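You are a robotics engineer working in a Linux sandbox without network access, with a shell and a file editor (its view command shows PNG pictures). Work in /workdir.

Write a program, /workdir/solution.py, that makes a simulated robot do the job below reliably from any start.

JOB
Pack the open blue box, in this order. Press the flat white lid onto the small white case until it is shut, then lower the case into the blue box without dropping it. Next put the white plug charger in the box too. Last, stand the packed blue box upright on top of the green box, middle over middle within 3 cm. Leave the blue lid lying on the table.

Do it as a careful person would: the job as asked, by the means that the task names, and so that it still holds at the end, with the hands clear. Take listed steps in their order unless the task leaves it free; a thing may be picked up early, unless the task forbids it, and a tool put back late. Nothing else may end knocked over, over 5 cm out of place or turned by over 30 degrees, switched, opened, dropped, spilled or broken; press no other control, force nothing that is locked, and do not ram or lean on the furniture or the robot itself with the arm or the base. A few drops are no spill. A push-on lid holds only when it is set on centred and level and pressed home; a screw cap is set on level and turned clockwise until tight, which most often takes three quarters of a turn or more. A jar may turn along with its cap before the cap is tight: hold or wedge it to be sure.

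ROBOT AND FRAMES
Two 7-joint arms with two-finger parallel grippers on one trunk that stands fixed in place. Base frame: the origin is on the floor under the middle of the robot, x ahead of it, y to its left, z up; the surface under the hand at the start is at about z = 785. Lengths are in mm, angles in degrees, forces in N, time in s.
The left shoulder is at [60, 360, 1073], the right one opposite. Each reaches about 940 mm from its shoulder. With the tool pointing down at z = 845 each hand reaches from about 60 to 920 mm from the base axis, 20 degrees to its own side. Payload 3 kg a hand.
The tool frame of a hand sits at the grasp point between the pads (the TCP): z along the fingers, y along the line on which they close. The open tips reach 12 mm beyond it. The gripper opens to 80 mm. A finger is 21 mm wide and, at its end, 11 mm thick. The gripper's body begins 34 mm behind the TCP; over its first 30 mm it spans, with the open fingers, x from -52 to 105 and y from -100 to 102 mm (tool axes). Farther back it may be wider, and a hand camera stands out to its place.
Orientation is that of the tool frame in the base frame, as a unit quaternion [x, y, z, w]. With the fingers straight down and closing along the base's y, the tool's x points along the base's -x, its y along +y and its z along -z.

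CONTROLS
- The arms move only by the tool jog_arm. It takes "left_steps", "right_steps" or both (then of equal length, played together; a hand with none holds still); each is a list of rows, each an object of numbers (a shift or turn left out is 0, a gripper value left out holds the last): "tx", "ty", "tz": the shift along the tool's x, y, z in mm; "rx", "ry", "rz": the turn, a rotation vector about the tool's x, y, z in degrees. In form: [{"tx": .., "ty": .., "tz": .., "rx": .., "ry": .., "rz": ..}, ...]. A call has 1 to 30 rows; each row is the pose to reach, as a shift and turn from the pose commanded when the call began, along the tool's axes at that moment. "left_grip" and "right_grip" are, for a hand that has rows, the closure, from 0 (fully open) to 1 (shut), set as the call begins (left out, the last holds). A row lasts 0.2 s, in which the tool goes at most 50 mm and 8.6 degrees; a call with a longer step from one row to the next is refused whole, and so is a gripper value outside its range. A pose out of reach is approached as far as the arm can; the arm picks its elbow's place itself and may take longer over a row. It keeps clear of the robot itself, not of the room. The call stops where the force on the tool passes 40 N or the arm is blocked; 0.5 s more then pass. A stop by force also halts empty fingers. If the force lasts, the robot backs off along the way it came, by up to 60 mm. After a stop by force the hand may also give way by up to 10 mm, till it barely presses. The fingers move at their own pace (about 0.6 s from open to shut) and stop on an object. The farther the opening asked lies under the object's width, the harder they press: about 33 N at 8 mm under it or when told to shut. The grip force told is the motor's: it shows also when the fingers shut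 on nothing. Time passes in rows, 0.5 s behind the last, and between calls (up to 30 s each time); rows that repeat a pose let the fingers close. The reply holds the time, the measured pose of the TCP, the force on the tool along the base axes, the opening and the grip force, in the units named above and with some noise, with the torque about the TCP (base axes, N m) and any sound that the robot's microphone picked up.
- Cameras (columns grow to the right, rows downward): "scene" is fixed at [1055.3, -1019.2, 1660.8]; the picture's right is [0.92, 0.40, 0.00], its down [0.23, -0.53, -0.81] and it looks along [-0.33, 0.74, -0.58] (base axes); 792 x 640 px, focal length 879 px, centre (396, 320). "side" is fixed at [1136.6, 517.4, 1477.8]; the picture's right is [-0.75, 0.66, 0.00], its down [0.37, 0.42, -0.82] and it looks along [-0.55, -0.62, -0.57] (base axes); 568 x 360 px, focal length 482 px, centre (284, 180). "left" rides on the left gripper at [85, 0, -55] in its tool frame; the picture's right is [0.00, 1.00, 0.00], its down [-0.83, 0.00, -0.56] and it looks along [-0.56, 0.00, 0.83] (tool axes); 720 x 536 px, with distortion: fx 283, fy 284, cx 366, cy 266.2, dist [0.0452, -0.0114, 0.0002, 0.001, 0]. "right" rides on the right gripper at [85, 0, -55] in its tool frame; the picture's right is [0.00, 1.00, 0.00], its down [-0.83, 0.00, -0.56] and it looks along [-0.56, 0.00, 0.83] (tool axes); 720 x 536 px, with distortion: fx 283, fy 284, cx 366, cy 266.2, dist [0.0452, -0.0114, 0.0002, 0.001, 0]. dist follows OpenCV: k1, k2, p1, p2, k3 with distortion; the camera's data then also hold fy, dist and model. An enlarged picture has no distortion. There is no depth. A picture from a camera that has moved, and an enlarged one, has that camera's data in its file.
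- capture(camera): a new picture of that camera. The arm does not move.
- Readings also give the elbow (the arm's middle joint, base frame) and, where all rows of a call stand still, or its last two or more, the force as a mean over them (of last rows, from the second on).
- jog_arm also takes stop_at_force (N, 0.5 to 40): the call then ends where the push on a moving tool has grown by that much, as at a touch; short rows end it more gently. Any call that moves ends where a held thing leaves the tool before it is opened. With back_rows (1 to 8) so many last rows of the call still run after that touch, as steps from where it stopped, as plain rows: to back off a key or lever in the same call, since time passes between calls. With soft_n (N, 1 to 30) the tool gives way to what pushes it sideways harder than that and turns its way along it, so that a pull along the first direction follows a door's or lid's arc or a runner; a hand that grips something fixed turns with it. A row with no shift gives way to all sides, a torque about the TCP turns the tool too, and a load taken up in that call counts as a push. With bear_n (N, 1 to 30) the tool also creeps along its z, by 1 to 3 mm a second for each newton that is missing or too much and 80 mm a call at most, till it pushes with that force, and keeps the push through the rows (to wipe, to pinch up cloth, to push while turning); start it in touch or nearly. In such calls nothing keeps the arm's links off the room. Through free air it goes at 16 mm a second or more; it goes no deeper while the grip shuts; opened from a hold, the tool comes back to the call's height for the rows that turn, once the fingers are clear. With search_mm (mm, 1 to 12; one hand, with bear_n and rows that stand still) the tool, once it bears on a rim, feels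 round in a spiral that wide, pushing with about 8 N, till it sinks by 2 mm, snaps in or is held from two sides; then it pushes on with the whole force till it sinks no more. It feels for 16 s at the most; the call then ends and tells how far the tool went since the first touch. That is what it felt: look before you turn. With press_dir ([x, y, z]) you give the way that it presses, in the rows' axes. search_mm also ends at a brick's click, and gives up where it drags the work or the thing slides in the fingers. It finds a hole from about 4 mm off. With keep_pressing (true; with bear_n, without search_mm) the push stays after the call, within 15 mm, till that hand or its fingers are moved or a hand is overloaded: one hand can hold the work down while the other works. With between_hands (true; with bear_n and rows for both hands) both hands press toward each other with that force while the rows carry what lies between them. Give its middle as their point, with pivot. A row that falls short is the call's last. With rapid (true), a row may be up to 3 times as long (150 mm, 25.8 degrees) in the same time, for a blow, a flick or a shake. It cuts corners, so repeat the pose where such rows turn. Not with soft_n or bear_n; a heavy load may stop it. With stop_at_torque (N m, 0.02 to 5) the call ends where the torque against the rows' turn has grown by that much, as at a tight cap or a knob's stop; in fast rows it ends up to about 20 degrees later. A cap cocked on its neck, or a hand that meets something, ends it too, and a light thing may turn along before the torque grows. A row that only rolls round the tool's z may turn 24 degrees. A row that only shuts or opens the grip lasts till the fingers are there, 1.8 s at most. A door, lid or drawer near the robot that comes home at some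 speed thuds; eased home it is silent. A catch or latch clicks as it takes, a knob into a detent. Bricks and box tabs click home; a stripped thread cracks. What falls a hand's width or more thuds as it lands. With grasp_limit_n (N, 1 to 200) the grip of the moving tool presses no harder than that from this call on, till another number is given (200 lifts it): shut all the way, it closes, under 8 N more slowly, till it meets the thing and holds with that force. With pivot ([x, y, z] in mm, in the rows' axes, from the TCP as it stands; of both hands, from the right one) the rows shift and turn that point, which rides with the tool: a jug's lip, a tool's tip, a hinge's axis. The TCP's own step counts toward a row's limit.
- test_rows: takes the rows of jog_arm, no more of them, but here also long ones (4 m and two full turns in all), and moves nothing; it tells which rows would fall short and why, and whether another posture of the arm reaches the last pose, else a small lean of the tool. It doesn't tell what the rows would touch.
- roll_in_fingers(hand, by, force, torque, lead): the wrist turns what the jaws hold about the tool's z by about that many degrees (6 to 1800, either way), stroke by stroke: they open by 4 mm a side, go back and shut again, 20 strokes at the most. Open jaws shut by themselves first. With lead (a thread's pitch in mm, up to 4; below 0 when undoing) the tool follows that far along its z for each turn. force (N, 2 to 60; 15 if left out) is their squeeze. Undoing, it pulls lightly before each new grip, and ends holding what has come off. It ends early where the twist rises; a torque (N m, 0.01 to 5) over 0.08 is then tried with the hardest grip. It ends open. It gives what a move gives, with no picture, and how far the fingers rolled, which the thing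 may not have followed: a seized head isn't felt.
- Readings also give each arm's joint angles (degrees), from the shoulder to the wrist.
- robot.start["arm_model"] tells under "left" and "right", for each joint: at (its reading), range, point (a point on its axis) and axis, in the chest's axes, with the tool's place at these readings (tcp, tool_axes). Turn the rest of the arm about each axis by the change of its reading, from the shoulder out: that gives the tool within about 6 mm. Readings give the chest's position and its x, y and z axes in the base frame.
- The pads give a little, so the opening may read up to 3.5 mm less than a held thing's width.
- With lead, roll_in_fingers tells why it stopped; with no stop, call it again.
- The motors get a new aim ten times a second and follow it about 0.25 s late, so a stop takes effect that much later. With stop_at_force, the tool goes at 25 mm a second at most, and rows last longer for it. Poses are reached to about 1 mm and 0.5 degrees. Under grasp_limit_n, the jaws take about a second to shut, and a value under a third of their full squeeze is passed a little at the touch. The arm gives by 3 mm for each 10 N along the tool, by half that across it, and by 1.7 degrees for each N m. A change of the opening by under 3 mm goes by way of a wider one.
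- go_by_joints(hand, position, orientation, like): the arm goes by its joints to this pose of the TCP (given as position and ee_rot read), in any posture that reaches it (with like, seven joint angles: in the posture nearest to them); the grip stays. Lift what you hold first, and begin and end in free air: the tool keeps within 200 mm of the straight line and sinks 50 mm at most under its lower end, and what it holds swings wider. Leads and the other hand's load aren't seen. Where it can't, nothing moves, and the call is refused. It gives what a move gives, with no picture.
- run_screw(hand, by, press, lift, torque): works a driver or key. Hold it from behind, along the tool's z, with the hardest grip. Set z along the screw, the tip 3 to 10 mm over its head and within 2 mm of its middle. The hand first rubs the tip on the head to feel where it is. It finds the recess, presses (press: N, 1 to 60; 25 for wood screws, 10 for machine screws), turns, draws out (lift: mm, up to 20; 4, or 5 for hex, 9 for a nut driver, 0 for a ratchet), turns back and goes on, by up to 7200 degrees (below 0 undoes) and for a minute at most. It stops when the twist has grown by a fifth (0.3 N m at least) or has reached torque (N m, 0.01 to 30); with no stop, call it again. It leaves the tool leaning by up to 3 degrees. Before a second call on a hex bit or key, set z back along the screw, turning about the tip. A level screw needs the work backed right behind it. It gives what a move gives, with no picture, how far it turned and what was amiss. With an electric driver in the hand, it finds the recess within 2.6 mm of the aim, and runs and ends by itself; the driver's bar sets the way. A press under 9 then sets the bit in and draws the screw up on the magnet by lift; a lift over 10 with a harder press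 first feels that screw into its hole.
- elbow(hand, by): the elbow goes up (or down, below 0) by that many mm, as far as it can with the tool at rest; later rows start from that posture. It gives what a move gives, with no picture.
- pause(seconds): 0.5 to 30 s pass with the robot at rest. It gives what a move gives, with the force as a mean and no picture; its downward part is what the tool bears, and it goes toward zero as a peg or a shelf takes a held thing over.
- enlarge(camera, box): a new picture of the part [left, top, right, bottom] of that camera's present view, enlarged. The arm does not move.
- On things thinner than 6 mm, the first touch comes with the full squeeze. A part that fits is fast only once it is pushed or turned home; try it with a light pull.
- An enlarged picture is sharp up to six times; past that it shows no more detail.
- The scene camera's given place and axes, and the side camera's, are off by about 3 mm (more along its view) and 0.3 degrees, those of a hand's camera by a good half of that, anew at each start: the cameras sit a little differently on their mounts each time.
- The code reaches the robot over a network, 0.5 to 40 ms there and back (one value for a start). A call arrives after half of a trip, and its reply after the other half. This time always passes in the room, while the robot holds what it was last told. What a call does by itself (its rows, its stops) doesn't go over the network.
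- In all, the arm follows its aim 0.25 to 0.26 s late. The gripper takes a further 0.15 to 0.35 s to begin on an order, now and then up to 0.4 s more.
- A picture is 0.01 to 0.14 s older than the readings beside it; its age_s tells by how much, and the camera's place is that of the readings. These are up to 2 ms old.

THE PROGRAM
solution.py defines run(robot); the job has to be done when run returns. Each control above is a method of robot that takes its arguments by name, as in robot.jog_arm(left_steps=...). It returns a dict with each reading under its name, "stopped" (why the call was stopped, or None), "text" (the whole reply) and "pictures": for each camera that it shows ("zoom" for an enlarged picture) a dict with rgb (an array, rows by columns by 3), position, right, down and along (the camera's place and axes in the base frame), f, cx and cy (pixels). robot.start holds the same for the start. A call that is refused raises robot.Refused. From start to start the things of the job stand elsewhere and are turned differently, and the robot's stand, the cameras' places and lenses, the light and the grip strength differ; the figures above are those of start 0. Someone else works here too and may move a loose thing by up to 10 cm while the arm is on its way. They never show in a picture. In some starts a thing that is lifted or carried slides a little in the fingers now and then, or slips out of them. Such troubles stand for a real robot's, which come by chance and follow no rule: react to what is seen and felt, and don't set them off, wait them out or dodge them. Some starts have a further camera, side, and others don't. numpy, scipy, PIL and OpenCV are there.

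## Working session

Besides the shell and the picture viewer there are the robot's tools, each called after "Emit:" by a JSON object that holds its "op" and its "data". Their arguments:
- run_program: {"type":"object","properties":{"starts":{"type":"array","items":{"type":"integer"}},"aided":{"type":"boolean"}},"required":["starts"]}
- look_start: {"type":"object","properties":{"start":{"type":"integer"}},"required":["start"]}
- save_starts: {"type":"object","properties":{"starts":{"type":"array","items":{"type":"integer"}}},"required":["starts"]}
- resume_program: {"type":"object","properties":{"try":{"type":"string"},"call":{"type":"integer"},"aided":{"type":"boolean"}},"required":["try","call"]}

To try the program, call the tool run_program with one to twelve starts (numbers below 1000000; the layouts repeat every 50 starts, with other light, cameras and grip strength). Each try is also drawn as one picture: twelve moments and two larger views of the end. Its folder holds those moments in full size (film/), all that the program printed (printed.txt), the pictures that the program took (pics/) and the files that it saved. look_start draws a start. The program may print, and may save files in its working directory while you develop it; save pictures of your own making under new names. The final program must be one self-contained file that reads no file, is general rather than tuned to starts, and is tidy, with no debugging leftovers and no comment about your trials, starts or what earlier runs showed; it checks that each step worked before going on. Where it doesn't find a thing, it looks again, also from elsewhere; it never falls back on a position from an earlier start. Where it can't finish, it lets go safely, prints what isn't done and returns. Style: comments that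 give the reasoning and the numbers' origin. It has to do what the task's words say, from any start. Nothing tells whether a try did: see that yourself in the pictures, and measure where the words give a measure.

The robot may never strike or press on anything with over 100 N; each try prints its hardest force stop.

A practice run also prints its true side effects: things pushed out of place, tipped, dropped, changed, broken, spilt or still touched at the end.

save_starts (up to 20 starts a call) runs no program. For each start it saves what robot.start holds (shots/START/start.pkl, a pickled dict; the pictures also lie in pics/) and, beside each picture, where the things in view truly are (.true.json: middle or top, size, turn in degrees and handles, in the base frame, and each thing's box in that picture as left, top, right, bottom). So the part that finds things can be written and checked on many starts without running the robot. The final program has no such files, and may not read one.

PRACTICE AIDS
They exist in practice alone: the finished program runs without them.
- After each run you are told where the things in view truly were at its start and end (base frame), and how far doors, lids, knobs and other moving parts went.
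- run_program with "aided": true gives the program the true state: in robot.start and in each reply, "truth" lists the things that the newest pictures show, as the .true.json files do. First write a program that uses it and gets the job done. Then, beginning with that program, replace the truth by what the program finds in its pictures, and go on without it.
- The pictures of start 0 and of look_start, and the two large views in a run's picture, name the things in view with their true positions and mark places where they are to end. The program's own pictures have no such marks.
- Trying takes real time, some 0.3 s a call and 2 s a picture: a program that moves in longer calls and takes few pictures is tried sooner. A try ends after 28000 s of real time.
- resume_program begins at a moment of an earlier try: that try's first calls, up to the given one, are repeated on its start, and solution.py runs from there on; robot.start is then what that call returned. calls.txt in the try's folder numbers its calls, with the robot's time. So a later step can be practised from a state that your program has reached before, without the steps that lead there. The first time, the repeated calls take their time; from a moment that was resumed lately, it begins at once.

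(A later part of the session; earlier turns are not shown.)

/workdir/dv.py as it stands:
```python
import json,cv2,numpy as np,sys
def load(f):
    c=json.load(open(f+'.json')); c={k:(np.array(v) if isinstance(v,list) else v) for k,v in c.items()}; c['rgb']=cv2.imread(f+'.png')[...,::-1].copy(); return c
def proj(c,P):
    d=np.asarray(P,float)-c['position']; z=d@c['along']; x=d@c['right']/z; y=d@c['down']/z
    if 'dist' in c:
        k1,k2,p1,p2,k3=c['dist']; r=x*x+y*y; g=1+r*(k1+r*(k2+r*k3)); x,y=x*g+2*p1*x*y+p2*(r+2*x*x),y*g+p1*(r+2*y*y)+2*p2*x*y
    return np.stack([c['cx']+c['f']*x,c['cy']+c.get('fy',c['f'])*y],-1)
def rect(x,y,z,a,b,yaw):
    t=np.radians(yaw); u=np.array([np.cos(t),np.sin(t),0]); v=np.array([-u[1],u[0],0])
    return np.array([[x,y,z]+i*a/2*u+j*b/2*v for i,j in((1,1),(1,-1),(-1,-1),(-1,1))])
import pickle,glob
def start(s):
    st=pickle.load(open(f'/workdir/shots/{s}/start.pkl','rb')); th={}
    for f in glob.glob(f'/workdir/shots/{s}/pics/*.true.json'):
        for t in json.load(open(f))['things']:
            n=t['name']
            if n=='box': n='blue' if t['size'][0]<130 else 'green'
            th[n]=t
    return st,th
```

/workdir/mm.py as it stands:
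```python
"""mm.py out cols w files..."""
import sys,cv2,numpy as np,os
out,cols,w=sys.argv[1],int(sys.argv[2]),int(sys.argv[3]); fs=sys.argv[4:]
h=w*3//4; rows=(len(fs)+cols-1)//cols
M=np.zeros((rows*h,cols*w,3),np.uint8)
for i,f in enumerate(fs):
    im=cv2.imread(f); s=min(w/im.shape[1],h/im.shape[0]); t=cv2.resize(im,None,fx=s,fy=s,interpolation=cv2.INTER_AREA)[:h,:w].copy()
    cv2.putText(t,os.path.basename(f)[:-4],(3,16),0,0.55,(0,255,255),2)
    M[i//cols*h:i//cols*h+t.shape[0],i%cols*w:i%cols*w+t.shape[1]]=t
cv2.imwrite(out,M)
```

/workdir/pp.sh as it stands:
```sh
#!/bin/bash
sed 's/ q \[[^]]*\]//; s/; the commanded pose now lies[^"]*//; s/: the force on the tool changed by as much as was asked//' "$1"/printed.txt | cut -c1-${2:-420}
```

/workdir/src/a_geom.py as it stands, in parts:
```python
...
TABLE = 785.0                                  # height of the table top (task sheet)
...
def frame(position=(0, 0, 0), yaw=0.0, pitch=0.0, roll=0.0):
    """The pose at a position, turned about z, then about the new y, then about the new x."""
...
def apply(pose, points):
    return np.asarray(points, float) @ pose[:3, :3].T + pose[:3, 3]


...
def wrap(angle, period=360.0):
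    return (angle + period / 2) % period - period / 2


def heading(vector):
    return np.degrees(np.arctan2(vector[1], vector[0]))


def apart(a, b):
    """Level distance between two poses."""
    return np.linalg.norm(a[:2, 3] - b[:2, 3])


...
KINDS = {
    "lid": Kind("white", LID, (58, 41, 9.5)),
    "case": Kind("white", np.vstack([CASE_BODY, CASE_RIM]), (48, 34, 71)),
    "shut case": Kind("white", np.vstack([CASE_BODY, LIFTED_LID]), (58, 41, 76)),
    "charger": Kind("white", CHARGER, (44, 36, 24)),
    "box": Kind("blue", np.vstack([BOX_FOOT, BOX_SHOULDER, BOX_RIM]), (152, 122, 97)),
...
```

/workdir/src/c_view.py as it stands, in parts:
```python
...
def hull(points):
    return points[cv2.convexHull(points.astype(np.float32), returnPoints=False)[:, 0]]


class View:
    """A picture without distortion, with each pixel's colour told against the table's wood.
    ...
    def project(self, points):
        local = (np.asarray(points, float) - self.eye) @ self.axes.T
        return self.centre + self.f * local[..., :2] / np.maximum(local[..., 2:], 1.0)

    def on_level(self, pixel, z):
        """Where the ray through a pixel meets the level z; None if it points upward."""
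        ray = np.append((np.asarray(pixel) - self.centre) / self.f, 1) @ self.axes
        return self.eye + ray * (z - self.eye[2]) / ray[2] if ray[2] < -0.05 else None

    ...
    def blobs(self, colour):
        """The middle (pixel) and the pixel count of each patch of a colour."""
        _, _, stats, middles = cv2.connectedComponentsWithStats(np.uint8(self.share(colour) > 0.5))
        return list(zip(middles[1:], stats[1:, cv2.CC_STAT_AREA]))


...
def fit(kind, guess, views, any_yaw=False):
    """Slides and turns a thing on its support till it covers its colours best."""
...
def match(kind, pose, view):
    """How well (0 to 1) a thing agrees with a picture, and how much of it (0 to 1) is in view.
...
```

```bash
cd /workdir; cat > src/d_find.py <<'EOF'


# ---------------------------------------------------------------------------- finding things

def on_the_table(point):
    return point is not None and 200 < point[0] < 1000 and abs(point[1]) < 700


def agreement(kind, pose, views):
    """Above 0 where the pictures speak for a thing at this pose; about 0.4 for each clear view."""
    total = 0.0
    for view in views:
        good, shown = match(kind, pose, view)
        if shown > 0.2:                       # each camera is a few mm off: let it have its way
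            own = fit(kind, pose, [view])
            if apart(own, pose) < 20:
                good, shown = match(kind, own, view)
        total += (good - 0.55) * shown
    return total


def candidates(kind, views):
    """Places on the table where this kind of thing may be, as (agreement, pose), best first."""
    poses = []
    for view in views:
        for pixel, pixels in view.blobs(KINDS[kind].colour):
            point = view.on_level(pixel, TABLE + KINDS[kind].outline[:, 2].mean())
            if pixels < 40 or not on_the_table(point):
                continue
            pose = frame((point[0], point[1], TABLE))
            expected = cv2.contourArea(np.float32(hull(view.project(apply(pose, KINDS[kind].outline)))))
            if 0.2 < pixels / expected < 4:   # it may be half hidden, or run into a neighbour
                pose = fit(kind, pose, [view], any_yaw=True)
                if match(kind, pose, view)[0] > 0.55 and all(apart(pose, p) > 15 for p in poses):
                    poses.append(pose)
    found = []
    for pose in poses:
        seeing = [view for view in views if match(kind, pose, view)[0] > 0.35]
        pose = fit(kind, pose, seeing, any_yaw=True)
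        if on_the_table(pose[:3, 3]) and all(apart(pose, p) > 15 for _, p in found):
            found.append((agreement(kind, pose, views), pose))
    return sorted((f for f in found if f[0] > 0.1), key=lambda f: -f[0])
EOF
cat > t_find.py <<'EOF'
import sys,time,pickle
exec(open('src/a_geom.py').read()+open('src/c_view.py').read()+open('src/d_find.py').read())
from dv import start
cv2.setNumThreads(1)
np.set_printoptions(precision=0,suppress=True,linewidth=170)
def tpose(t,kind):
    x,y,_=t['centre']; yaw=t.get('yaw',0)
    if kind=='charger': x-=9*np.cos(np.radians(yaw)); y-=9*np.sin(np.radians(yaw))
    if kind in('box','box lid'): yaw+=90
    return frame((x,y,TABLE),yaw)
NAMES={'lid':'small case lid','case':'small case','charger':'plug charger','box':'blue','green box':'green','box lid':'box lid','button':'stop button'}
if __name__=='__main__':
  cams=sys.argv[3].split(',')
  for s in range(int(sys.argv[1]),int(sys.argv[2])):
    st,th=start(s); V=[View(st['pictures'][n]) for n in cams]; t0=time.time(); line=''
    for k in NAMES:
        c=candidates(k,V); line+=' |'+k[:2]+k[-1]+':'
        t=tpose(th[NAMES[k]],k) if NAMES[k] in th else None
        if not c: line+=' NONE'; continue
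        sc,p=c[0]
        if t is None: line+=' %.1f (%d,%d,%d)'%(sc,p[0,3],p[1,3],wrap(heading(p[:,0]),180))
        else:
            e=apart(p,t); y=wrap(heading(p[:,0])-heading(t[:,0]),90 if k=='green box' else 180)
            line+=' %.1f e%.0f'%(sc,e)+('' if k=='button' else ' y%.0f'%y)+('!!!' if e>15 or (abs(y)>20 and k!='button') else '')
        if len(c)>1: line+=' [%.1f]'%c[1][0]
    print(s,'%.0fs'%(time.time()-t0),line,flush=True)
EOF
export OMP_NUM_THREADS=1 OPENBLAS_NUM_THREADS=1; (python3 t_find.py 0 20 scene,side,left,right > /tmp/o1 & python3 t_find.py 20 40 scene,side,left,right > /tmp/o2; wait); cat /tmp/o1 /tmp/o2
```

```text
0 19s  |lid: 1.3 (869,77,-88) [0.8] |cae: 1.3 e1 y7 [0.3] |chr: 1.0 e382 y2!!! [0.9] |box: 1.7 e3 y-0 [0.3] |grx: 1.3 e4 y0 |bod: 0.9 e444 y7!!! [0.9] |bun: 0.4 e2
1 17s  |lid: 1.4 (824,-17,89) [1.0] |cae: 0.9 e6 y2 [0.4] |chr: 1.3 e6 y1 [1.0] |box: 1.6 e5 y0 [0.3] |grx: 1.7 e4 y-0 |bod: 1.0 e3 y0 [0.7] |bun: 0.3 (803,315,38)
2 24s  |lid: 1.4 (815,15,-89) [1.1] |cae: 1.5 e3 y-0 [0.2] |chr: 1.3 e3 y-6 [1.0] |box: 1.5 e4 y1 [0.2] |grx: 1.5 e1 y1 |bod: 0.9 e492 y0!!! [0.4] |bun: 0.2 (794,367,30)
3 27s  |lid: 1.4 (869,107,-89) [1.2] |cae: 1.3 e1 y-0 [0.7] |chr: 1.4 e1 y2 [1.2] |box: 1.6 e1 y0 [0.4] |grx: 1.5 e1 y1 |bod: 1.0 e1 y0 [0.8] |bun: 0.7 e2
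4 28s  |lid: 1.4 (827,123,89) [1.1] |cae: 1.2 e10 y6 [0.6] |chr: 1.3 e2 y-1 [1.1] |box: 1.5 e2 y-1 [0.3] |grx: 0.9 e8 y0 |bod: 0.8 (330,-421,0) [0.6] |bun: 0.8 e10
5 26s  |lid: 1.4 (867,198,-89) [1.2] |cae: 1.3 e1 y3 [0.5] |chr: 1.3 e2 y-1 [1.0] |box: 1.5 e2 y0 |grx: 0.9 e3 y-0 |bod: 0.8 e4 y1 [0.5] |bun: 0.8 e1
6 33s  |lid: 1.4 e1 y-1 [1.2] |cae: 1.5 e1 y2 [0.4] |chr: 1.4 e1 y0 [1.2] |box: 1.1 e3 y-0 [0.2] |grx: 0.9 e5 y-2 |bod: 0.7 e10 y0 [0.4] |bun: 0.7 e4
7 22s  |lid: 1.4 (821,161,89) [1.1] |cae: 1.3 e3 y4 [0.5] |chr: 1.3 e6 y2 [1.2] |box: 1.2 e5 y2 [0.4] |grx: 0.9 e4 y0 |bod: 0.8 e9 y1 [0.5] |bun: 0.7 e4
8 30s  |lid: 1.4 (824,240,-88) [1.2] |cae: 1.4 e7 y-1 [0.6] |chr: 1.4 e5 y2 [1.2] |box: 1.4 e2 y0 [0.3] |grx: 1.3 e2 y0 |bod: 0.8 (326,-308,0) [0.5] |bun: 1.0 e4
9 23s  |lid: 1.3 e7 y1 [1.2] |cae: 1.5 e2 y0 [0.5] |chr: 1.3 e6 y-0 [1.0] |box: 1.2 e5 y0 [0.1] |grx: 1.2 e2 y-1 |bod: 1.2 e2 y0 [0.5] |bun: 0.6 e3
10 16s  |lid: 1.4 (812,151,-90) [1.2] |cae: 1.3 e5 y2 [0.7] |chr: 1.3 e6 y2 [1.1] |box: 1.6 e6 y-0 [0.4] |grx: 1.3 e3 y2 |bod: 0.9 e3 y0 [0.8] |bun: 0.7 (786,356,-2)
11 14s  |lid: 1.4 (863,237,-88) [1.1] |cae: 1.4 e4 y-0 [0.6] |chr: 1.4 e3 y0 [1.0] |box: 1.3 e1 y-0 |grx: 1.4 e3 y1 |bod: 0.9 e3 y2 [0.5] |bun: 1.0 e4
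12 13s  |lid: 1.5 e1 y-1 [1.2] |cae: 1.5 e0 y0 [0.6] |chr: 1.3 e1 y-2 [1.2] |box: 1.6 e1 y-0 [0.5] |grx: 1.4 e2 y-0 |bod: 0.9 e2 y0 [0.7] |bun: 0.6 e1
13 15s  |lid: 1.5 e4 y1 [1.1] |cae: 1.4 e3 y1 [0.6] |chr: 1.4 e3 y-1 [1.1] |box: 1.5 e2 y-0 [0.4] |grx: 1.2 e1 y-0 |bod: 0.8 (318,-467,0) [0.7] |bun: 0.5 e1
14 14s  |lid: 1.4 (868,81,-88) [1.1] |cae: 1.2 e4 y-0 [0.4] |chr: 1.4 e3 y-1 [1.1] |box: 1.6 e2 y-1 |grx: 1.1 e2 y1 |bod: 0.7 e505 y-23!!! [0.6] |bun: 0.7 e2
15 11s  |lid: 1.4 (821,30,-89) [0.8] |cae: 1.4 e4 y-2 [0.3] |chr: 1.1 e347 y-88!!! [1.0] |box: 1.2 e4 y0 [0.3] |grx: 0.9 e2 y0 |bod: 0.8 e3 y0 [0.5] |bun: 0.3 (794,352,6)
16 16s  |lid: 1.4 e3 y-1 [0.9] |cae: 1.4 e1 y-2 [0.6] |chr: 1.2 e249 y86!!! [1.1] |box: 1.3 e1 y-1 [0.3] |grx: 0.9 e4 y2 |bod: 1.1 e1 y1 [0.7] |bun: 0.9 e3
17 14s  |lid: 1.4 (822,26,-89) [1.0] |cae: 1.4 e2 y0 [0.3] |chr: 1.3 e7 y-1 [1.2] |box: 1.5 e5 y-1 [0.4] |grx: 1.0 e2 y0 |bod: 0.9 e7 y1 [0.9] |bun: 0.3 e14
18 16s  |lid: 1.5 (820,157,-89) [1.1] |cae: 1.5 e0 y1 [0.4] |chr: 1.4 e2 y-4 [1.2] |box: 1.4 e1 y0 [0.2] |grx: 1.2 e1 y-1 |bod: 0.9 e2 y-2 [0.8] |bun: 0.6 e4
19 12s  |lid: 1.6 e1 y-1 [1.0] |cae: 1.4 e3 y-1 [0.3] |chr: 1.3 e3 y-1 [1.2] |box: 1.5 e3 y-0 [0.4] |grx: 1.7 e3 y1 |bod: 0.8 (930,451,0) [0.6] |bun: 0.7 e6
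20 25s  |lid: 1.4 (817,43,-89) [0.9] |cae: 1.0 e5 y0 [0.3] |chr: 1.2 e3 y2 [1.1] |box: 1.6 e3 y0 [0.3] |grx: 1.6 e4 y-1 |bod: 1.0 e2 y0 [0.7] |bun: 0.3 (792,362,-1)
21 23s  |lid: 1.4 (781,153,-89) [1.1] |cae: 1.5 e2 y-3 [0.5] |chr: 1.3 e4 y1 [1.1] |box: 1.6 e1 y0 [0.4] |grx: 0.9 e6 y-0 |bod: 0.8 e4 y-1 [0.6] |bun: 0.7 e4
22 28s  |lid: 1.5 (822,61,-89) [1.1] |cae: 1.4 e3 y0 [0.3] |chr: 1.3 e4 y-1 [1.1] |box: 1.2 e2 y0 [0.3] |grx: 1.1 e3 y0 |bod: 0.8 e3 y0 [0.5] |bun: 0.7 e5
23 29s  |lid: 1.5 e2 y1 [1.1] |cae: 1.1 e2 y-0 [0.4] |chr: 1.4 e1 y0 [1.2] |box: 1.4 e1 y-1 [0.3] |grx: 1.1 e2 y1 |bod: 0.6 e3 y-1 [0.5] |bun: 0.8 e0
24 23s  |lid: 1.5 e2 y1 [1.1] |cae: 1.4 e2 y-1 [0.4] |chr: 1.4 e2 y1 [1.2] |box: 1.5 e1 y-0 [0.4] |grx: 1.6 e1 y1 |bod: 0.8 (317,-418,0) [0.8] |bun: 0.5 e4
25 22s  |lid: 1.2 e190 y-70!!! [1.0] |cae: 0.8 e3 y2 [0.4] |chr: 1.3 e1 y2 [0.7] |box: 1.4 e3 y-0 [0.2] |grx: 1.2 e2 y-0 |bod: 1.1 e1 y0 [0.6] |bun: 0.7 e4
26 32s  |lid: 1.5 (816,140,-90) [1.0] |cae: 1.4 e3 y3 [0.7] |chr: 1.3 e3 y-1 [1.1] |box: 1.1 e2 y-1 [0.1] |grx: 0.9 e3 y-1 |bod: 1.0 e3 y0 [0.4] |bun: 0.7 e4
27 25s  |lid: 1.4 e4 y2 [1.2] |cae: 1.5 e2 y-6 [0.4] |chr: 1.4 e1 y-1 [0.8] |box: 1.6 e2 y2 |grx: 1.7 e2 y-1 |bod: 0.9 e386 y-61!!! [0.7] |bun: 0.9 e3
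28 31s  |lid: 1.4 e6 y0 [1.2] |cae: 1.5 e5 y4 [0.7] |chr: 1.3 e5 y-2 [1.1] |box: 1.6 e5 y0 |grx: 1.1 e6 y0 |bod: 1.0 e1 y0 [0.8] |bun: 0.5 e3
29 14s  |lid: 1.4 (872,33,-89) [1.1] |cae: 1.3 e4 y0 [0.4] |chr: 1.3 e3 y0 [1.1] |box: 1.6 e3 y-0 [0.3] |grx: 1.3 e4 y0 |bod: 1.0 e3 y0 [0.8] |bun: 0.3 e2
30 15s  |lid: 1.4 e2 y-1 [1.2] |cae: 1.5 e1 y-1 [0.4] |chr: 1.4 e2 y-0 [1.1] |box: 1.2 e1 y-0 [0.2] |grx: 0.9 e2 y-0 |bod: 1.0 e2 y0 [0.5] |bun: 0.7 e4
31 13s  |lid: 1.5 e3 y1 [1.1] |cae: 1.5 e3 y-2 [0.4] |chr: 1.4 e3 y1 [1.2] |box: 1.5 e3 y0 |grx: 1.1 e2 y-0 |bod: 1.0 e2 y-2 [0.7] |bun: 0.5 e1
32 15s  |lid: 1.5 e1 y1 [0.9] |cae: 1.4 e3 y3 [0.2] |chr: 1.3 e1 y-0 [1.2] |box: 1.6 e2 y0 [0.4] |grx: 1.4 e1 y0 |bod: 0.8 (319,-510,0) [0.7] |bun: 0.4 e4
33 19s  |lid: 1.4 (818,239,89) [1.1] |cae: 1.0 e3 y-0 [0.4] |chr: 1.4 e4 y-0 [1.2] |box: 1.5 e2 y0 [0.4] |grx: 1.3 e2 y0 |bod: 0.8 (309,-314,0) [0.7] |bun: 0.7 e4
34 11s  |lid: 1.2 (868,195,89) [1.1] |cae: 1.0 e1 y-9 [0.3] |chr: 1.3 e2 y5 [0.9] |box: 1.3 e6 y-2 |grx: 1.5 e2 y-1 |bod: 1.0 e4 y3 [0.5] |bun: 1.0 e4
35 16s  |lid: 1.4 e2 y-1 [1.0] |cae: 1.3 e1 y1 [0.5] |chr: 1.2 e3 y1 [1.1] |box: 1.6 e1 y0 [0.4] |grx: 1.1 e2 y-0 |bod: 1.0 e1 y0 [0.8] |bun: 0.4 e5
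36 14s  |lid: 1.4 e1 y1 [1.0] |cae: 1.2 e3 y3 [0.7] |chr: 1.2 e4 y0 [1.1] |box: 1.5 e2 y1 |grx: 0.9 e3 y2 |bod: 0.6 e382 y7!!! [0.4] |bun: 0.7 e5
37 15s  |lid: 1.5 e2 y1 [1.1] |cae: 1.4 e1 y1 [0.7] |chr: 1.4 e2 y-1 [1.0] |box: 1.2 e2 y-0 [0.4] |grx: 1.1 e5 y-0 |bod: 0.8 e6 y0 [0.6] |bun: 0.7 e2
38 13s  |lid: 1.5 e4 y1 [1.1] |cae: 1.5 e3 y1 [0.4] |chr: 1.3 e3 y-2 [1.2] |box: 1.6 e3 y-0 [0.4] |grx: 1.3 e4 y0 |bod: 0.8 e4 y-1 [0.8] |bun: 0.2 e5
39 11s  |lid: 1.2 (852,196,89) [1.1] |cae: 1.3 e5 y-2 [0.3] |chr: 1.3 e4 y0 [0.9] |box: 1.6 e5 y-0 [0.3] |grx: 1.0 e7 y0 |bod: 0.7 e11 y1 [0.6] |bun: 0.8 e5
```

```bash
cd /workdir; python3 mm.py /tmp/a.png 4 480 runs/008_start12/pics/{117,121,134,141,151,154,157,164,175,182}_zoom.png runs/008_start12/pics/{156,181}_right.png runs/011_start7/pics/{006,011,021}_zoom.png runs/009_start12/pics/041_zoom.png
```

```text
(no output)
```

View /tmp/a.png

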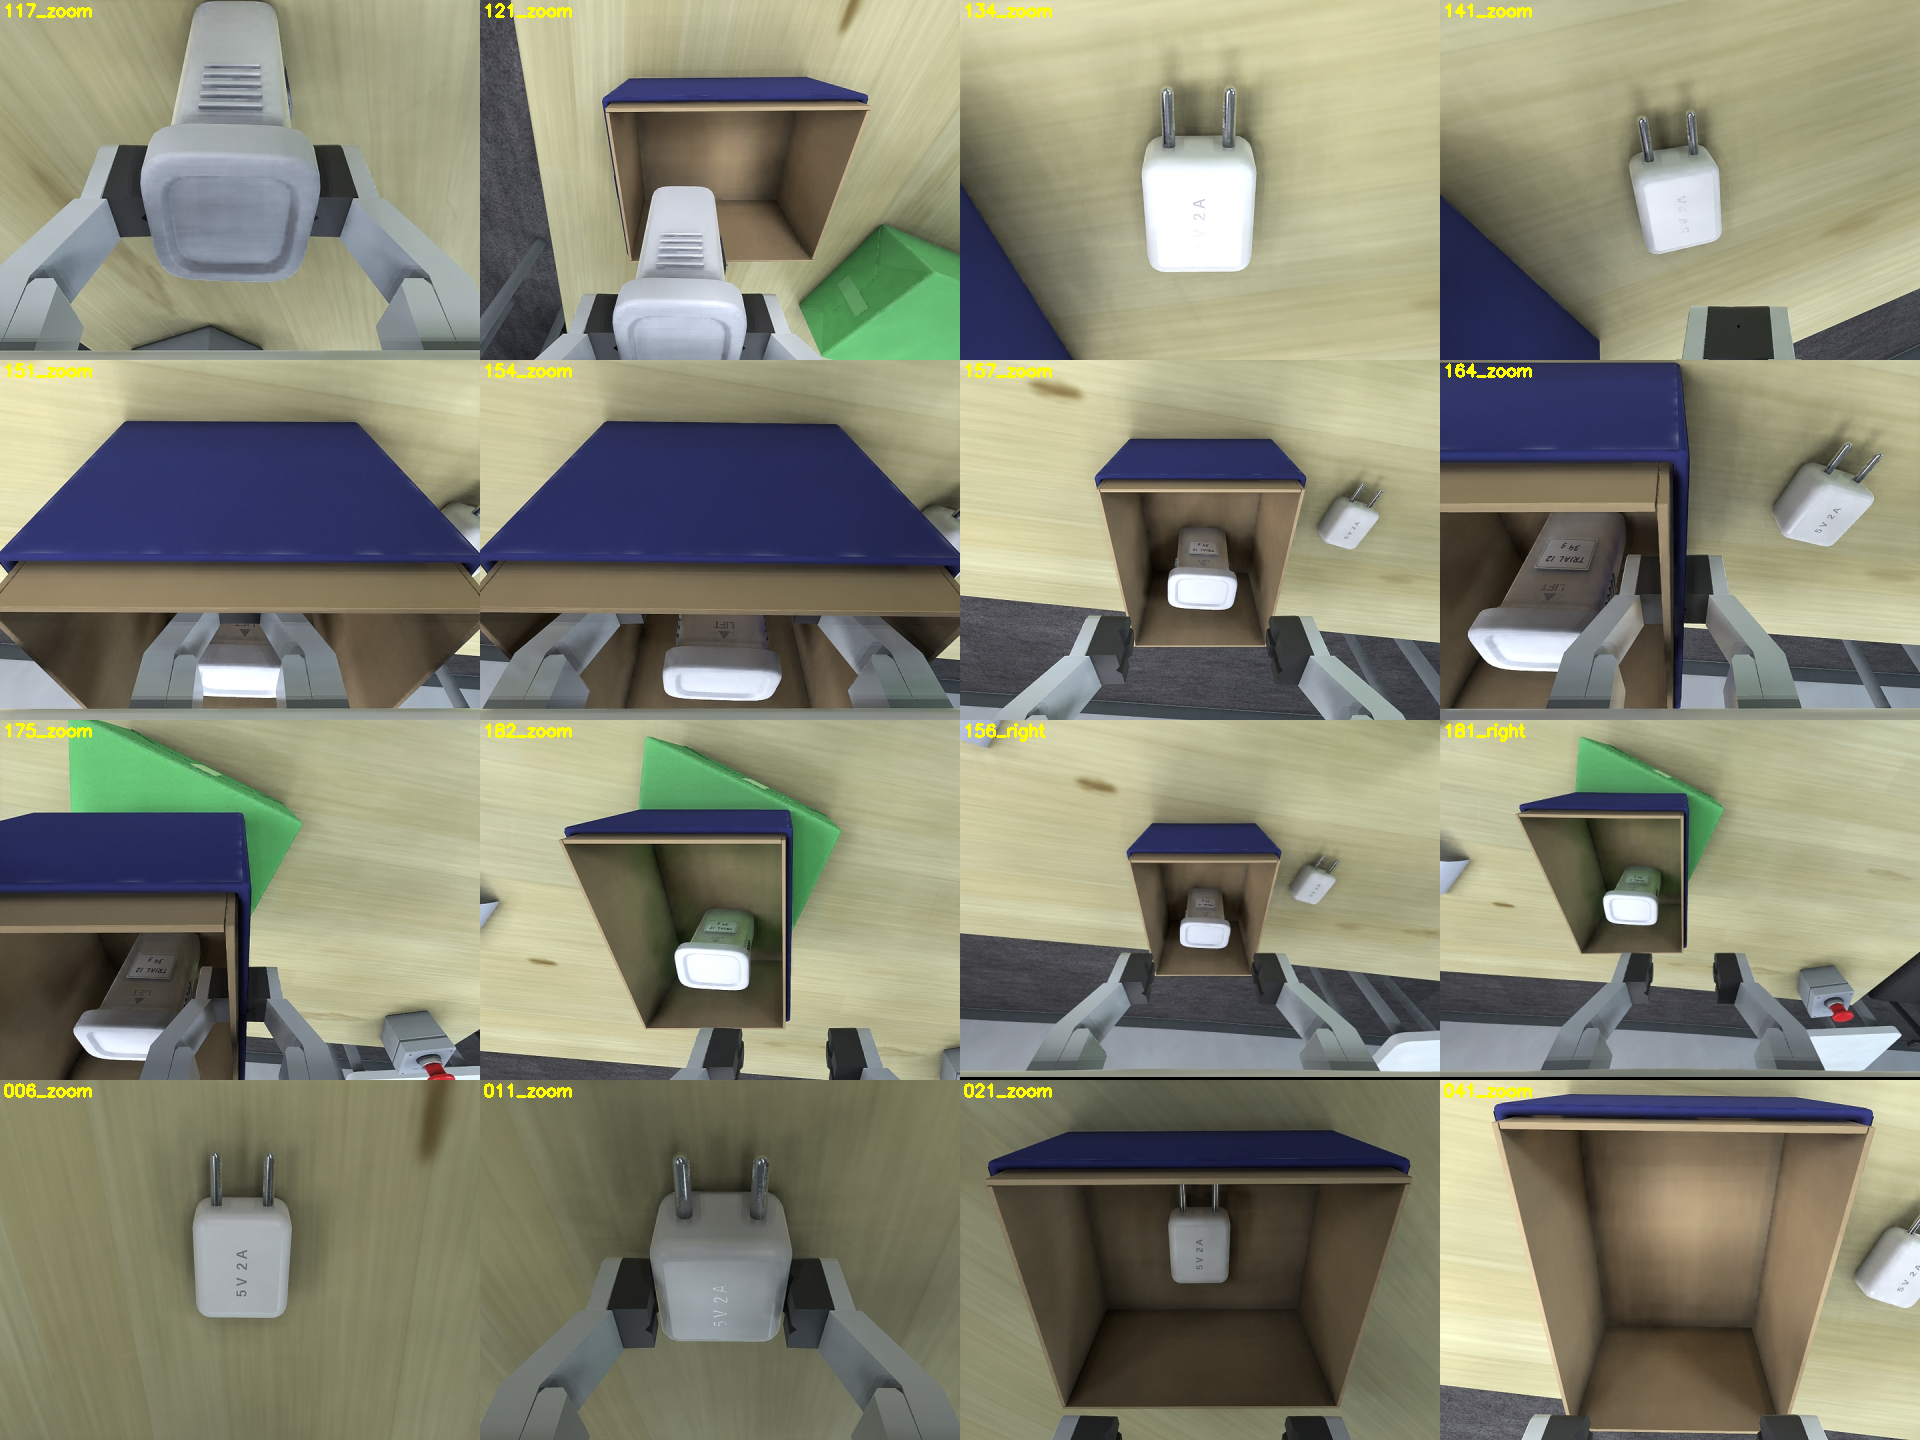

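```bash
cd /workdir; cat > src/a_geom.py <<'EOF'
"""Pack the blue box: shut the case, put it and the charger in, stand the box on the green one.

Things are found by fitting their known shapes to the colours in the pictures: roughly from all
cameras, then exactly from the hand that is about to work on them.  Every move is chosen from a
list of grasps and set-down poses that is checked for reach and for room round the hand.
Lengths are in mm, angles in degrees, forces in N.  A pose is a 4 x 4 matrix in the base frame.
"""
import copy
import itertools
from collections import namedtuple

import cv2
import numpy as np
from scipy.ndimage import gaussian_filter1d, map_coordinates
from scipy.spatial.transform import Rotation

TABLE = 785.0                                  # height of the table top (task sheet)


class Setback(Exception):
    """A step did not work out.  The job then looks again and goes on from what it sees."""


# ---------------------------------------------------------------------------- poses

def frame(position=(0, 0, 0), yaw=0.0, pitch=0.0, roll=0.0):
    """The pose at a position, turned about z, then about the new y, then about the new x."""
    (ca, cb, cc), (sa, sb, sc) = (f(np.radians([yaw, pitch, roll])) for f in (np.cos, np.sin))
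    return np.array([[ca * cb, ca * sb * sc - sa * cc, ca * sb * cc + sa * sc, position[0]],
                     [sa * cb, sa * sb * sc + ca * cc, sa * sb * cc - ca * sc, position[1]],
                     [-sb, cb * sc, cb * cc, position[2]],
                     [0, 0, 0, 1.0]])


DOWN = np.diag([-1.0, 1.0, -1.0, 1.0])         # fingers down, closing along y; its own inverse
inv = np.linalg.inv


def apply(pose, points):
    return np.asarray(points, float) @ pose[:3, :3].T + pose[:3, 3]


def moved(pose, x=0.0, y=0.0, z=0.0, yaw=0.0):
    """The pose shifted along the base axes and turned about the upright through its origin."""
    new = frame(yaw=yaw) @ pose
    new[:3, 3] = pose[:3, 3] + (x, y, z)
    return new


def nudged(pose, change):
    """The pose shifted by the first three numbers and turned by the rotation vector after them."""
    new = moved(pose, *change[:3])
    new[:3, :3] = Rotation.from_rotvec(change[3:], degrees=True).as_matrix() @ pose[:3, :3]
    return new


def turn_between(a, b):
    """The rotation vector, in base axes, that turns pose a into pose b."""
    return Rotation.from_matrix(b[:3, :3] @ a[:3, :3].T).as_rotvec(degrees=True)


def angle(a, b):
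    return np.linalg.norm(turn_between(a, b))


def apart(a, b):
    """Level distance between two poses."""
    return np.linalg.norm(a[:2, 3] - b[:2, 3])


def wrap(degrees, period=360.0):
    return (degrees + period / 2) % period - period / 2


def heading(vector):
    return np.degrees(np.arctan2(vector[1], vector[0]))


# ---------------------------------------------------------------------------- the things

def ring(length, width, radius, z):
    """The corners of a level rounded rectangle, in order."""
    arc = np.linspace(0, np.pi / 2, 5 if radius else 1)
    return np.array([(sx * (length / 2 - radius) + radius * np.cos(a + k * np.pi / 2),
                      sy * (width / 2 - radius) + radius * np.sin(a + k * np.pi / 2), z)
                     for k, (sx, sy) in enumerate(((1, 1), (-1, 1), (-1, -1), (1, -1)))
                     for a in arc])


def stack(*rings):
    return np.vstack([ring(*r) for r in rings])


def grid(*axes):
    return np.array(list(itertools.product(*axes)), float)


# Shapes as measured in close pictures: origin in the middle of the foot, x along the length.
LID = stack((54.2, 37.9, 10, 0), (55.8, 39.5, 10.7, 1), (55.8, 39.5, 10.7, 8.3), (53, 36.7, 9.3, 9.7))
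CASE = stack((47.5, 33.3, 9.3, 0), (47, 32.8, 9.1, 3), (48.3, 34, 9.4, 71.2))
LID_SEAT = 66.5                                # foot of the lid over the foot of the shut case
CHARGER = stack((38, 30, 1, 0), (44, 36, 4, 3), (44, 36, 4, 21), (38, 30, 1, 24))
PINS = grid((30, 40), (-11, 11), (10, 14))     # the outer half of the charger's two pins
BOX_FOOT, BOX_SHOULDER = ring(152, 122, 0, 0), ring(152, 122, 0, 87)     # the blue outside
BOX_RIM = ring(145, 115, 0, 97)                # the brown liner stands out above it
BOX_FLOOR, BOX_WALL = 4.0, 6.0

# colour and outline (a convex hull): how it looks.  size: the room it takes, as the fingers
# feel it, about a middle that lies `ahead` along x.
Kind = namedtuple("Kind", "colour outline size ahead", defaults=[0.0])
KINDS = {
    "lid": Kind("white", LID, (58, 41, 9.5)),
    "case": Kind("white", CASE, (48, 34, 71)),
    "shut case": Kind("white", np.vstack([CASE, LID + (0, 0, LID_SEAT)]), (58, 41, 76)),
    "charger": Kind("white", CHARGER, (62, 36, 24), 9.0),
    "box": Kind("blue", np.vstack([BOX_FOOT, BOX_SHOULDER, BOX_RIM]), (152, 122, 97)),
    "green box": Kind("green", stack((163, 163, 0, 0), (163, 163, 0, 79)), (165, 165, 79)),
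    "box lid": Kind("blue", stack((152, 122, 0, 0), (152, 122, 0, 26)), (152, 122, 26)),
    "button": Kind("red", stack((36, 36, 18, 92), (36, 36, 18, 99), (20, 20, 10, 105)), (44, 44, 105)),
    "button box": Kind("white", stack((110, 84, 5, 0), (110, 84, 5, 70)), (116, 90, 84)),
}
EOF
cat > src/b_arm.py <<'EOF'


# ---------------------------------------------------------------------------- an arm

def hand_points(opening):
    """Points on those faces of a hand that may meet something, in the tool frame.

    The spans are the task sheet's.  The hand's belly was felt out against the rim of the box:
    it comes to 23.3 mm behind the TCP, and to 34 at its two ends.
    """
    belly = grid(np.linspace(-31, 31, 7), np.linspace(-102, 102, 27), [0])
    belly[:, 2] = -np.interp(np.abs(belly[:, 1]), (60, 70, 85, 95), (23.3, 25, 32, 34))
    return np.vstack([belly, *finger_points(opening),
                      grid((-33, 33), np.linspace(-102, 102, 21), (-50, -75, -100)),      # its flanks
                      grid((-52, -42), (-25, -12, 0, 12, 25), (-42, -70)),      # the block on one side
                      grid(np.linspace(58, 106, 6), (-22, -11, 0, 11, 22), (-45, -70))])      # camera


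def finger_points(opening):
    """Each finger: 21 mm wide, 11 thick at its tip and 24 where it meets the hand."""
    one = np.vstack([grid((-10.5, 0, 10.5), opening / 2 + np.array([0, 0.5, 1]) * thick, [z])
                     for z, thick in ((12, 11), (0, 13), (-12, 18), (-23, 24))])
    return one, one * (1, -1, 1)


class Arm:
    """Moves one arm through poses of the base frame, and keeps its newest readings."""

    def __init__(self, robot, hand):
        self.robot, self.hand = robot, hand
        self.side = 1 if hand == "left" else -1
        self.shoulder = np.array([60, 360 * self.side, 1073.0])               # task sheet
        self.note(robot.start)
        self.aim = self.pose                   # rows count from the pose commanded, not reached
        # At rest the hand is high and out to its side, its camera turned to the table's middle.
        self.rest = frame((380, 480 * self.side, 1120), -35 * self.side) @ DOWN

    def note(self, reply):
        self.pose = frame(reply[self.hand + "_position"])
        self.pose[:3, :3] = Rotation.from_quat(reply[self.hand + "_ee_rot"]).as_matrix()
        self.opening = reply[self.hand + "_opening"]
        self.elbow = np.array(reply[self.hand + "_elbow"])

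    def wrist(self, tool):
        """The wrist's centre for a tool pose, and the last joint's turn off the middle of its range.

        By the arm model the wrist lies 207 mm behind the TCP and 88 mm to the shoulder's side of
        the tool's axis, and the last joint has its middle 45 degrees round from the arm's plane.
        """
        flange = tool[:3, 3] - 207 * tool[:3, 2]
        out = (flange - self.shoulder) @ tool[:3, :2]
        return (flange - 88 * tool[:3, :2] @ out / np.linalg.norm(out),
                wrap(heading(-out) + 45 * self.side))

    def slack(self, tool):
        """What is left of the arm's reach, in mm or degrees, whichever is less.

        Shoulder and wrist are 719 mm apart at full stretch, and the last joint turns 164 degrees
        either way (arm model); a little of each is kept back for the elbow's own choice.
        """
        centre, twist = self.wrist(tool)
        stretch = np.linalg.norm(centre - self.shoulder)
        return min(712 - stretch, stretch - 220, 152 - abs(twist))

    def path(self, start, end, step):
        """Poses on the line from start to end, turning the way that the last joint allows."""
        yaw = sum(sign * (heading(pose[:3, 3] - self.shoulder) + self.wrist(pose)[1])
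                  for sign, pose in ((1, end), (-1, start)))
        lean, shift = turn_between(start, moved(end, yaw=-yaw)), end[:3, 3] - start[:3, 3]
        count = int(max(np.linalg.norm(shift) / step, (abs(yaw) + np.linalg.norm(lean)) / 8)) + 1
        return [moved(nudged(start, np.append(shift, lean) * part), yaw=yaw * part)
                for part in np.arange(1, count + 1) / count]

    def rows(self, poses):
        steps = [inv(self.aim) @ pose for pose in poses]
        return {self.hand + "_steps": [
            dict(zip(("tx", "ty", "tz", "rx", "ry", "rz"),
                     np.append(step[:3, 3], turn_between(np.eye(4), step)).tolist())) for step in steps]}

    def follow(self, poses, **options):
        """One call of jog_arm through these poses; returns its reply."""
        reply = self.robot.jog_arm(**self.rows(poses), **options)
        self.note(reply)
        gap = self.pose[:3, 3] - poses[-1][:3, 3]
        if reply["stopped"] or np.linalg.norm(gap) > 3 or angle(self.pose, poses[-1]) > 2:
            self.aim = self.pose
        else:       # each pose is missed anew by half a mm: trust the command more than the reading
            self.aim = nudged(poses[-1], 0.3 * np.append(gap, turn_between(poses[-1], self.pose)))
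        return reply

    def go(self, tool, step=45):
        """Moves through free air, `step` mm to the row."""
        poses = self.path(self.aim, tool, step)
        for first in range(0, len(poses), 20):                # 20 rows stay under half a turn
            stopped = self.follow(poses[first:first + 20])["stopped"]
            if stopped:
                raise Setback(f"the {self.hand} arm was stopped: {stopped}")
        if np.linalg.norm(self.pose[:3, 3] - tool[:3, 3]) > 6 or angle(self.pose, tool) > 4:
            raise Setback(f"the {self.hand} arm fell short")

    def lower(self, tool, beyond=0.0, force=3.0):
        """Comes down to a pose, and so far beyond it; ends at a touch, and tells if there was one.

        A stop comes 0.25 s late, so the rows are short where the touch is expected.
        """
        poses = self.path(self.aim, moved(tool, z=7 if beyond else 0), 15)
        if beyond:
            poses += [moved(tool, z=z) for z in np.linspace(6, -beyond, 12)]
        return bool(self.follow(poses, stop_at_force=force)["stopped"])

    def open_to(self, width):
        """Sets the fingers; they take up to 1.4 s to begin and get there (task sheet)."""
        self.follow([self.aim] * 5, **{self.hand + "_grip": float(np.clip(1 - width / 80, 0, 1))})

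    def press(self, force):
        """Bears straight down with a force and eases off again; tells what was heard."""
        level = self.pose[2, 3]
        reply = self.follow([self.aim] * 6, bear_n=force, press_dir=(-self.aim[2, :3]).tolist())
        self.aim = self.pose
        self.follow([self.aim] * 2)            # shows where the command was left
        return str(reply.get("heard", ""))

    def hiders(self, own_camera):
        """Convex clouds of points that cover this arm in a picture."""
        parts = [*finger_points(self.opening), grid((-52, 25), (-102, 102), (-34, -60))]
        if own_camera:
            return [apply(self.pose, part) for part in parts]
        parts.append(grid((-52, 106), (-102, 102), (-30, -130)))
        joints = [self.shoulder, self.elbow, self.wrist(self.pose)[0], apply(self.pose, (0, 0, -150))]
        ball = 55 * grid(*[(-1, 1)] * 3)
        return ([apply(self.pose, part) for part in parts]
                + [np.vstack([a + ball, b + ball]) for a, b in zip(joints, joints[1:])])
EOF
./pp.sh runs/005_start12 330 | tail -22; grep -n "bear" runs/00[5-8]*/calls.txt | head
```

```text
go [685  67 860] t 52.3 left [685.1  67.8 865.9] yaw -15.1 z [ 0.   -0.01 -1.  ] F [0.5, -0.1, 1.3] T [0.03, 0.0, -0.02] open 57.6 18.3 ["stopped in row 1 (left hand)"] [(' case', [685.0, 68.0, 820.0], -105.0, 0, [785.0, 856.0]), ('e lid', [685.0, 68.0, 857.0], 75.0, 1, [851.0, 862.0])]
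grip t 54.2 left [684.8  67.  864.5] yaw -15.1 z [ 0.   -0.01 -1.  ] F [0.5, 0.3, 0.5] T [-0.02, -0.01, -0.01] open 80.0 0.0 [] [(' case', [685.0, 68.0, 820.0], -105.0, 0, [785.0, 856.0]), ('e lid', [685.0, 68.0, 856.0], 75.0, 0, [852.0, 861.0])]
go [685  67 890] t 55.4 left [684.5  66.6 891.4] yaw -15.2 z [-0.    0.01 -1.  ] F [-0.2, -0.9, -0.5] T [-0.03, -0.02, -0.03] open 80.0 0.0 [] [(' case', [685.0, 68.0, 820.0], -105.0, 0, [785.0, 856.0]), ('e lid', [685.0, 68.0, 856.0], 75.0, 0, [852.0, 861.0])]
grip t 59.5 left [684.5  66.6 891.4] yaw -15.2 z [-0.    0.01 -1.  ] F [-0.2, 0.0, -0.2] T [-0.01, -0.02, 0.01] open 0.0 0.0 [] [(' case', [685.0, 68.0, 820.0], -105.0, 0, [785.0, 856.0]), ('e lid', [685.0, 68.0, 856.0], 75.0, 0, [852.0, 861.0])]
go [685  67 878] t 60.6 left [684.9  67.2 878.3] yaw -14.7 z [ 0.  0. -1.] F [-0.5, 0.3, -0.1] T [-0.01, 0.0, 0.01] open 0.0 0.1 [] [(' case', [685.0, 68.0, 820.0], -105.0, 0, [785.0, 856.0]), ('e lid', [685.0, 68.0, 856.0], 75.0, 0, [852.0, 861.0])]
go [685  67 860] t 62.1 left [685.4  67.6 873.2] yaw -15.1 z [-0. -0. -1.] F [-0.4, 0.7, 0.1] T [0.0, -0.02, -0.01] open 0.0 0.0 ['heard: snap', "stopped in row 5 (left hand)"] [(' case', [685.0, 68.0, 820.0], -105.0, 0, [785.0, 856.0]), ('e lid', [685.0, 68.0, 856.0], 74.0, 0, [852.0, 861.0])]
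bear 3 t 64.2 left [685.4  67.  873.2] yaw -15.1 z [-0. -0. -1.] F [-0.6, 0.6, 2.4] T [0.04, 0.02, 0.0] open 0.0 0.1 [] [(' case', [685.0, 67.0, 820.0], -105.0, 0, [785.0, 856.0]), ('e lid', [686.0, 67.0, 856.0], 74.0, 0, [852.0, 861.0])]
bear 6 t 66.4 left [685.4  66.9 873.1] yaw -15.1 z [ 0. -0. -1.] F [-0.4, 1.9, 6.5] T [0.02, 0.05, 0.01] open 0.0 0.1 [] [(' case', [685.0, 67.0, 820.0], -105.0, 0, [785.0, 856.0]), ('e lid', [686.0, 67.0, 856.0], 74.0, 0, [852.0, 861.0])]
bear 10 t 68.5 left [685.6  66.7 873. ] yaw -15.1 z [ 0. -0. -1.] F [-0.2, 0.5, 10.3] T [0.07, 0.03, 0.01] open 0.0 0.1 [] [(' case', [685.0, 67.0, 820.0], -105.0, 0, [785.0, 856.0]), ('e lid', [686.0, 67.0, 856.0], 74.0, 0, [851.0, 861.0])]
bear 15 t 70.7 left [685.9  66.5 872.9] yaw -14.9 z [ 0. -0. -1.] F [-0.8, 0.2, 15.0] T [-0.01, 0.05, 0.0] open 0.0 0.1 [] [(' case', [686.0, 67.0, 820.0], -105.0, 0, [785.0, 856.0]), ('e lid', [686.0, 66.0, 856.0], 74.0, 0, [851.0, 861.0])]
bear 20 t 72.8 left [686.5  66.1 872.5] yaw -14.9 z [ 0. -0. -1.] F [-1.2, 0.5, 18.7] T [0.04, 0.15, 0.0] open 0.0 0.1 [] [(' case', [686.0, 66.0, 820.0], -105.0, 1, [784.0, 856.0]), ('e lid', [687.0, 66.0, 856.0], 74.0, 0, [851.0, 861.0])]
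bear 25 t 74.9 left [686.8  65.8 872.4] yaw -15.1 z [ 0.01 -0.01 -1.  ] F [-2.5, 0.8, 26.1] T [0.06, 0.13, 0.02] open 0.0 0.0 [] [(' case', [686.0, 66.0, 820.0], -105.0, 1, [784.0, 856.0]), ('e lid', [687.0, 66.0, 856.0], 74.0, 0, [851.0, 861.0])]
bear 30 t 77.0 left [687.   65.6 872.4] yaw -15.1 z [ 0.01 -0.01 -1.  ] F [-2.2, 1.0, 30.4] T [0.06, 0.13, 0.03] open 0.0 0.0 [] [(' case', [687.0, 66.0, 820.0], -105.0, 0, [784.0, 856.0]), ('e lid', [687.0, 66.0, 856.0], 74.0, 0, [851.0, 861.0])]
go [685  67 890] t 78.3 left [682.6  67.9 873.4] yaw -15.1 z [-0.01  0.   -1.  ] F [0.1, -0.4, 0.2] T [-0.04, 0.01, 0.01] open 0.0 0.0 [] [(' case', [684.0, 67.0, 820.0], -105.0, 0, [785.0, 856.0]), ('e lid', [684.0, 67.0, 856.0], 74.0, 0, [852.0, 861.0])]
grip t 80.4 left [682.6  68.  873.4] yaw -15.1 z [-0.01  0.   -1.  ] F [-0.1, 0.2, -0.3] T [-0.01, 0.01, -0.02] open 79.9 0.1 [] [(' case', [684.0, 67.0, 820.0], -105.0, 0, [785.0, 856.0]), ('e lid', [684.0, 67.0, 856.0], 74.0, 0, [852.0, 861.0])]
go [685  67 866] t 81.5 left [685.4  67.1 866. ] yaw -14.9 z [-0. -0. -1.] F [-0.3, 0.2, 0.5] T [0.01, 0.02, 0.01] open 79.9 0.1 [] [(' case', [684.0, 67.0, 820.0], -105.0, 0, [785.0, 856.0]), ('e lid', [684.0, 67.0, 856.0], 74.0, 0, [852.0, 861.0])]
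grip t 84.1 left [685.4  67.  866.1] yaw -14.9 z [-0. -0. -1.] F [0.5, 0.6, 0.0] T [0.03, 0.02, 0.0] open 57.9 18.9 [] [(' case', [684.0, 67.0, 820.0], -105.0, 0, [785.0, 856.0]), ('e lid', [684.0, 67.0, 856.0], 74.0, 0, [852.0, 861.0])]
go [685  67 885] t 85.8 left [684.6  66.2 884.7] yaw -14.9 z [ 0.01  0.01 -1.  ] F [0.6, 0.4, -0.4] T [-0.01, 0.01, 0.01] open 57.9 18.6 [] [(' case', [683.0, 67.0, 839.0], -105.0, 0, [803.0, 875.0]), ('e lid', [683.0, 67.0, 875.0], 74.0, 0, [870.0, 880.0])]
 t 88.5 left [684.6  66.2 884.8] yaw -14.9 z [ 0.01  0.01 -1.  ] F [0.1, -0.2, 0.3] T [0.01, 0.05, -0.01] open 57.9 18.2 [] [(' case', [683.0, 67.0, 839.0], -105.0, 0, [803.0, 875.0]), ('e lid', [683.0, 67.0, 875.0], 74.0, 0, [870.0, 880.0])]
go [685  67 860] t 90.2 left [685.6  67.6 866.1] yaw -15.2 z [-0. -0. -1.] F [0.2, 0.0, -0.6] T [0.02, -0.03, -0.01] open 57.9 18.8 ["stopped in row 1 (left hand)"] [(' case', [684.0, 68.0, 821.0], -105.0, 0, [785.0, 856.0]), ('e lid', [684.0, 68.0, 856.0], 74.0, 0, [852.0, 861.0])]
grip t 92.3 left [685.7  67.6 867.1] yaw -15.2 z [-0. -0. -1.] F [0.4, -0.3, -0.5] T [0.01, 0.03, 0.0] open 79.7 0.1 [] [(' case', [684.0, 68.0, 820.0], -105.0, 0, [785.0, 856.0]), ('e lid', [684.0, 68.0, 856.0], 74.0, 0, [852.0, 861.0])]
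go [685  67 890] t 93.5 left [684.1  65.5 888.4] yaw -15.2 z [-0. -0. -1.] F [0.2, 0.3, 0.4] T [0.02, 0.01, 0.02] open 79.7 0.0 [] [(' case', [684.0, 68.0, 820.0], -105.0, 0, [785.0, 856.0]), ('e lid', [684.0, 68.0, 856.0], 74.0, 0, [852.0, 861.0])]
```

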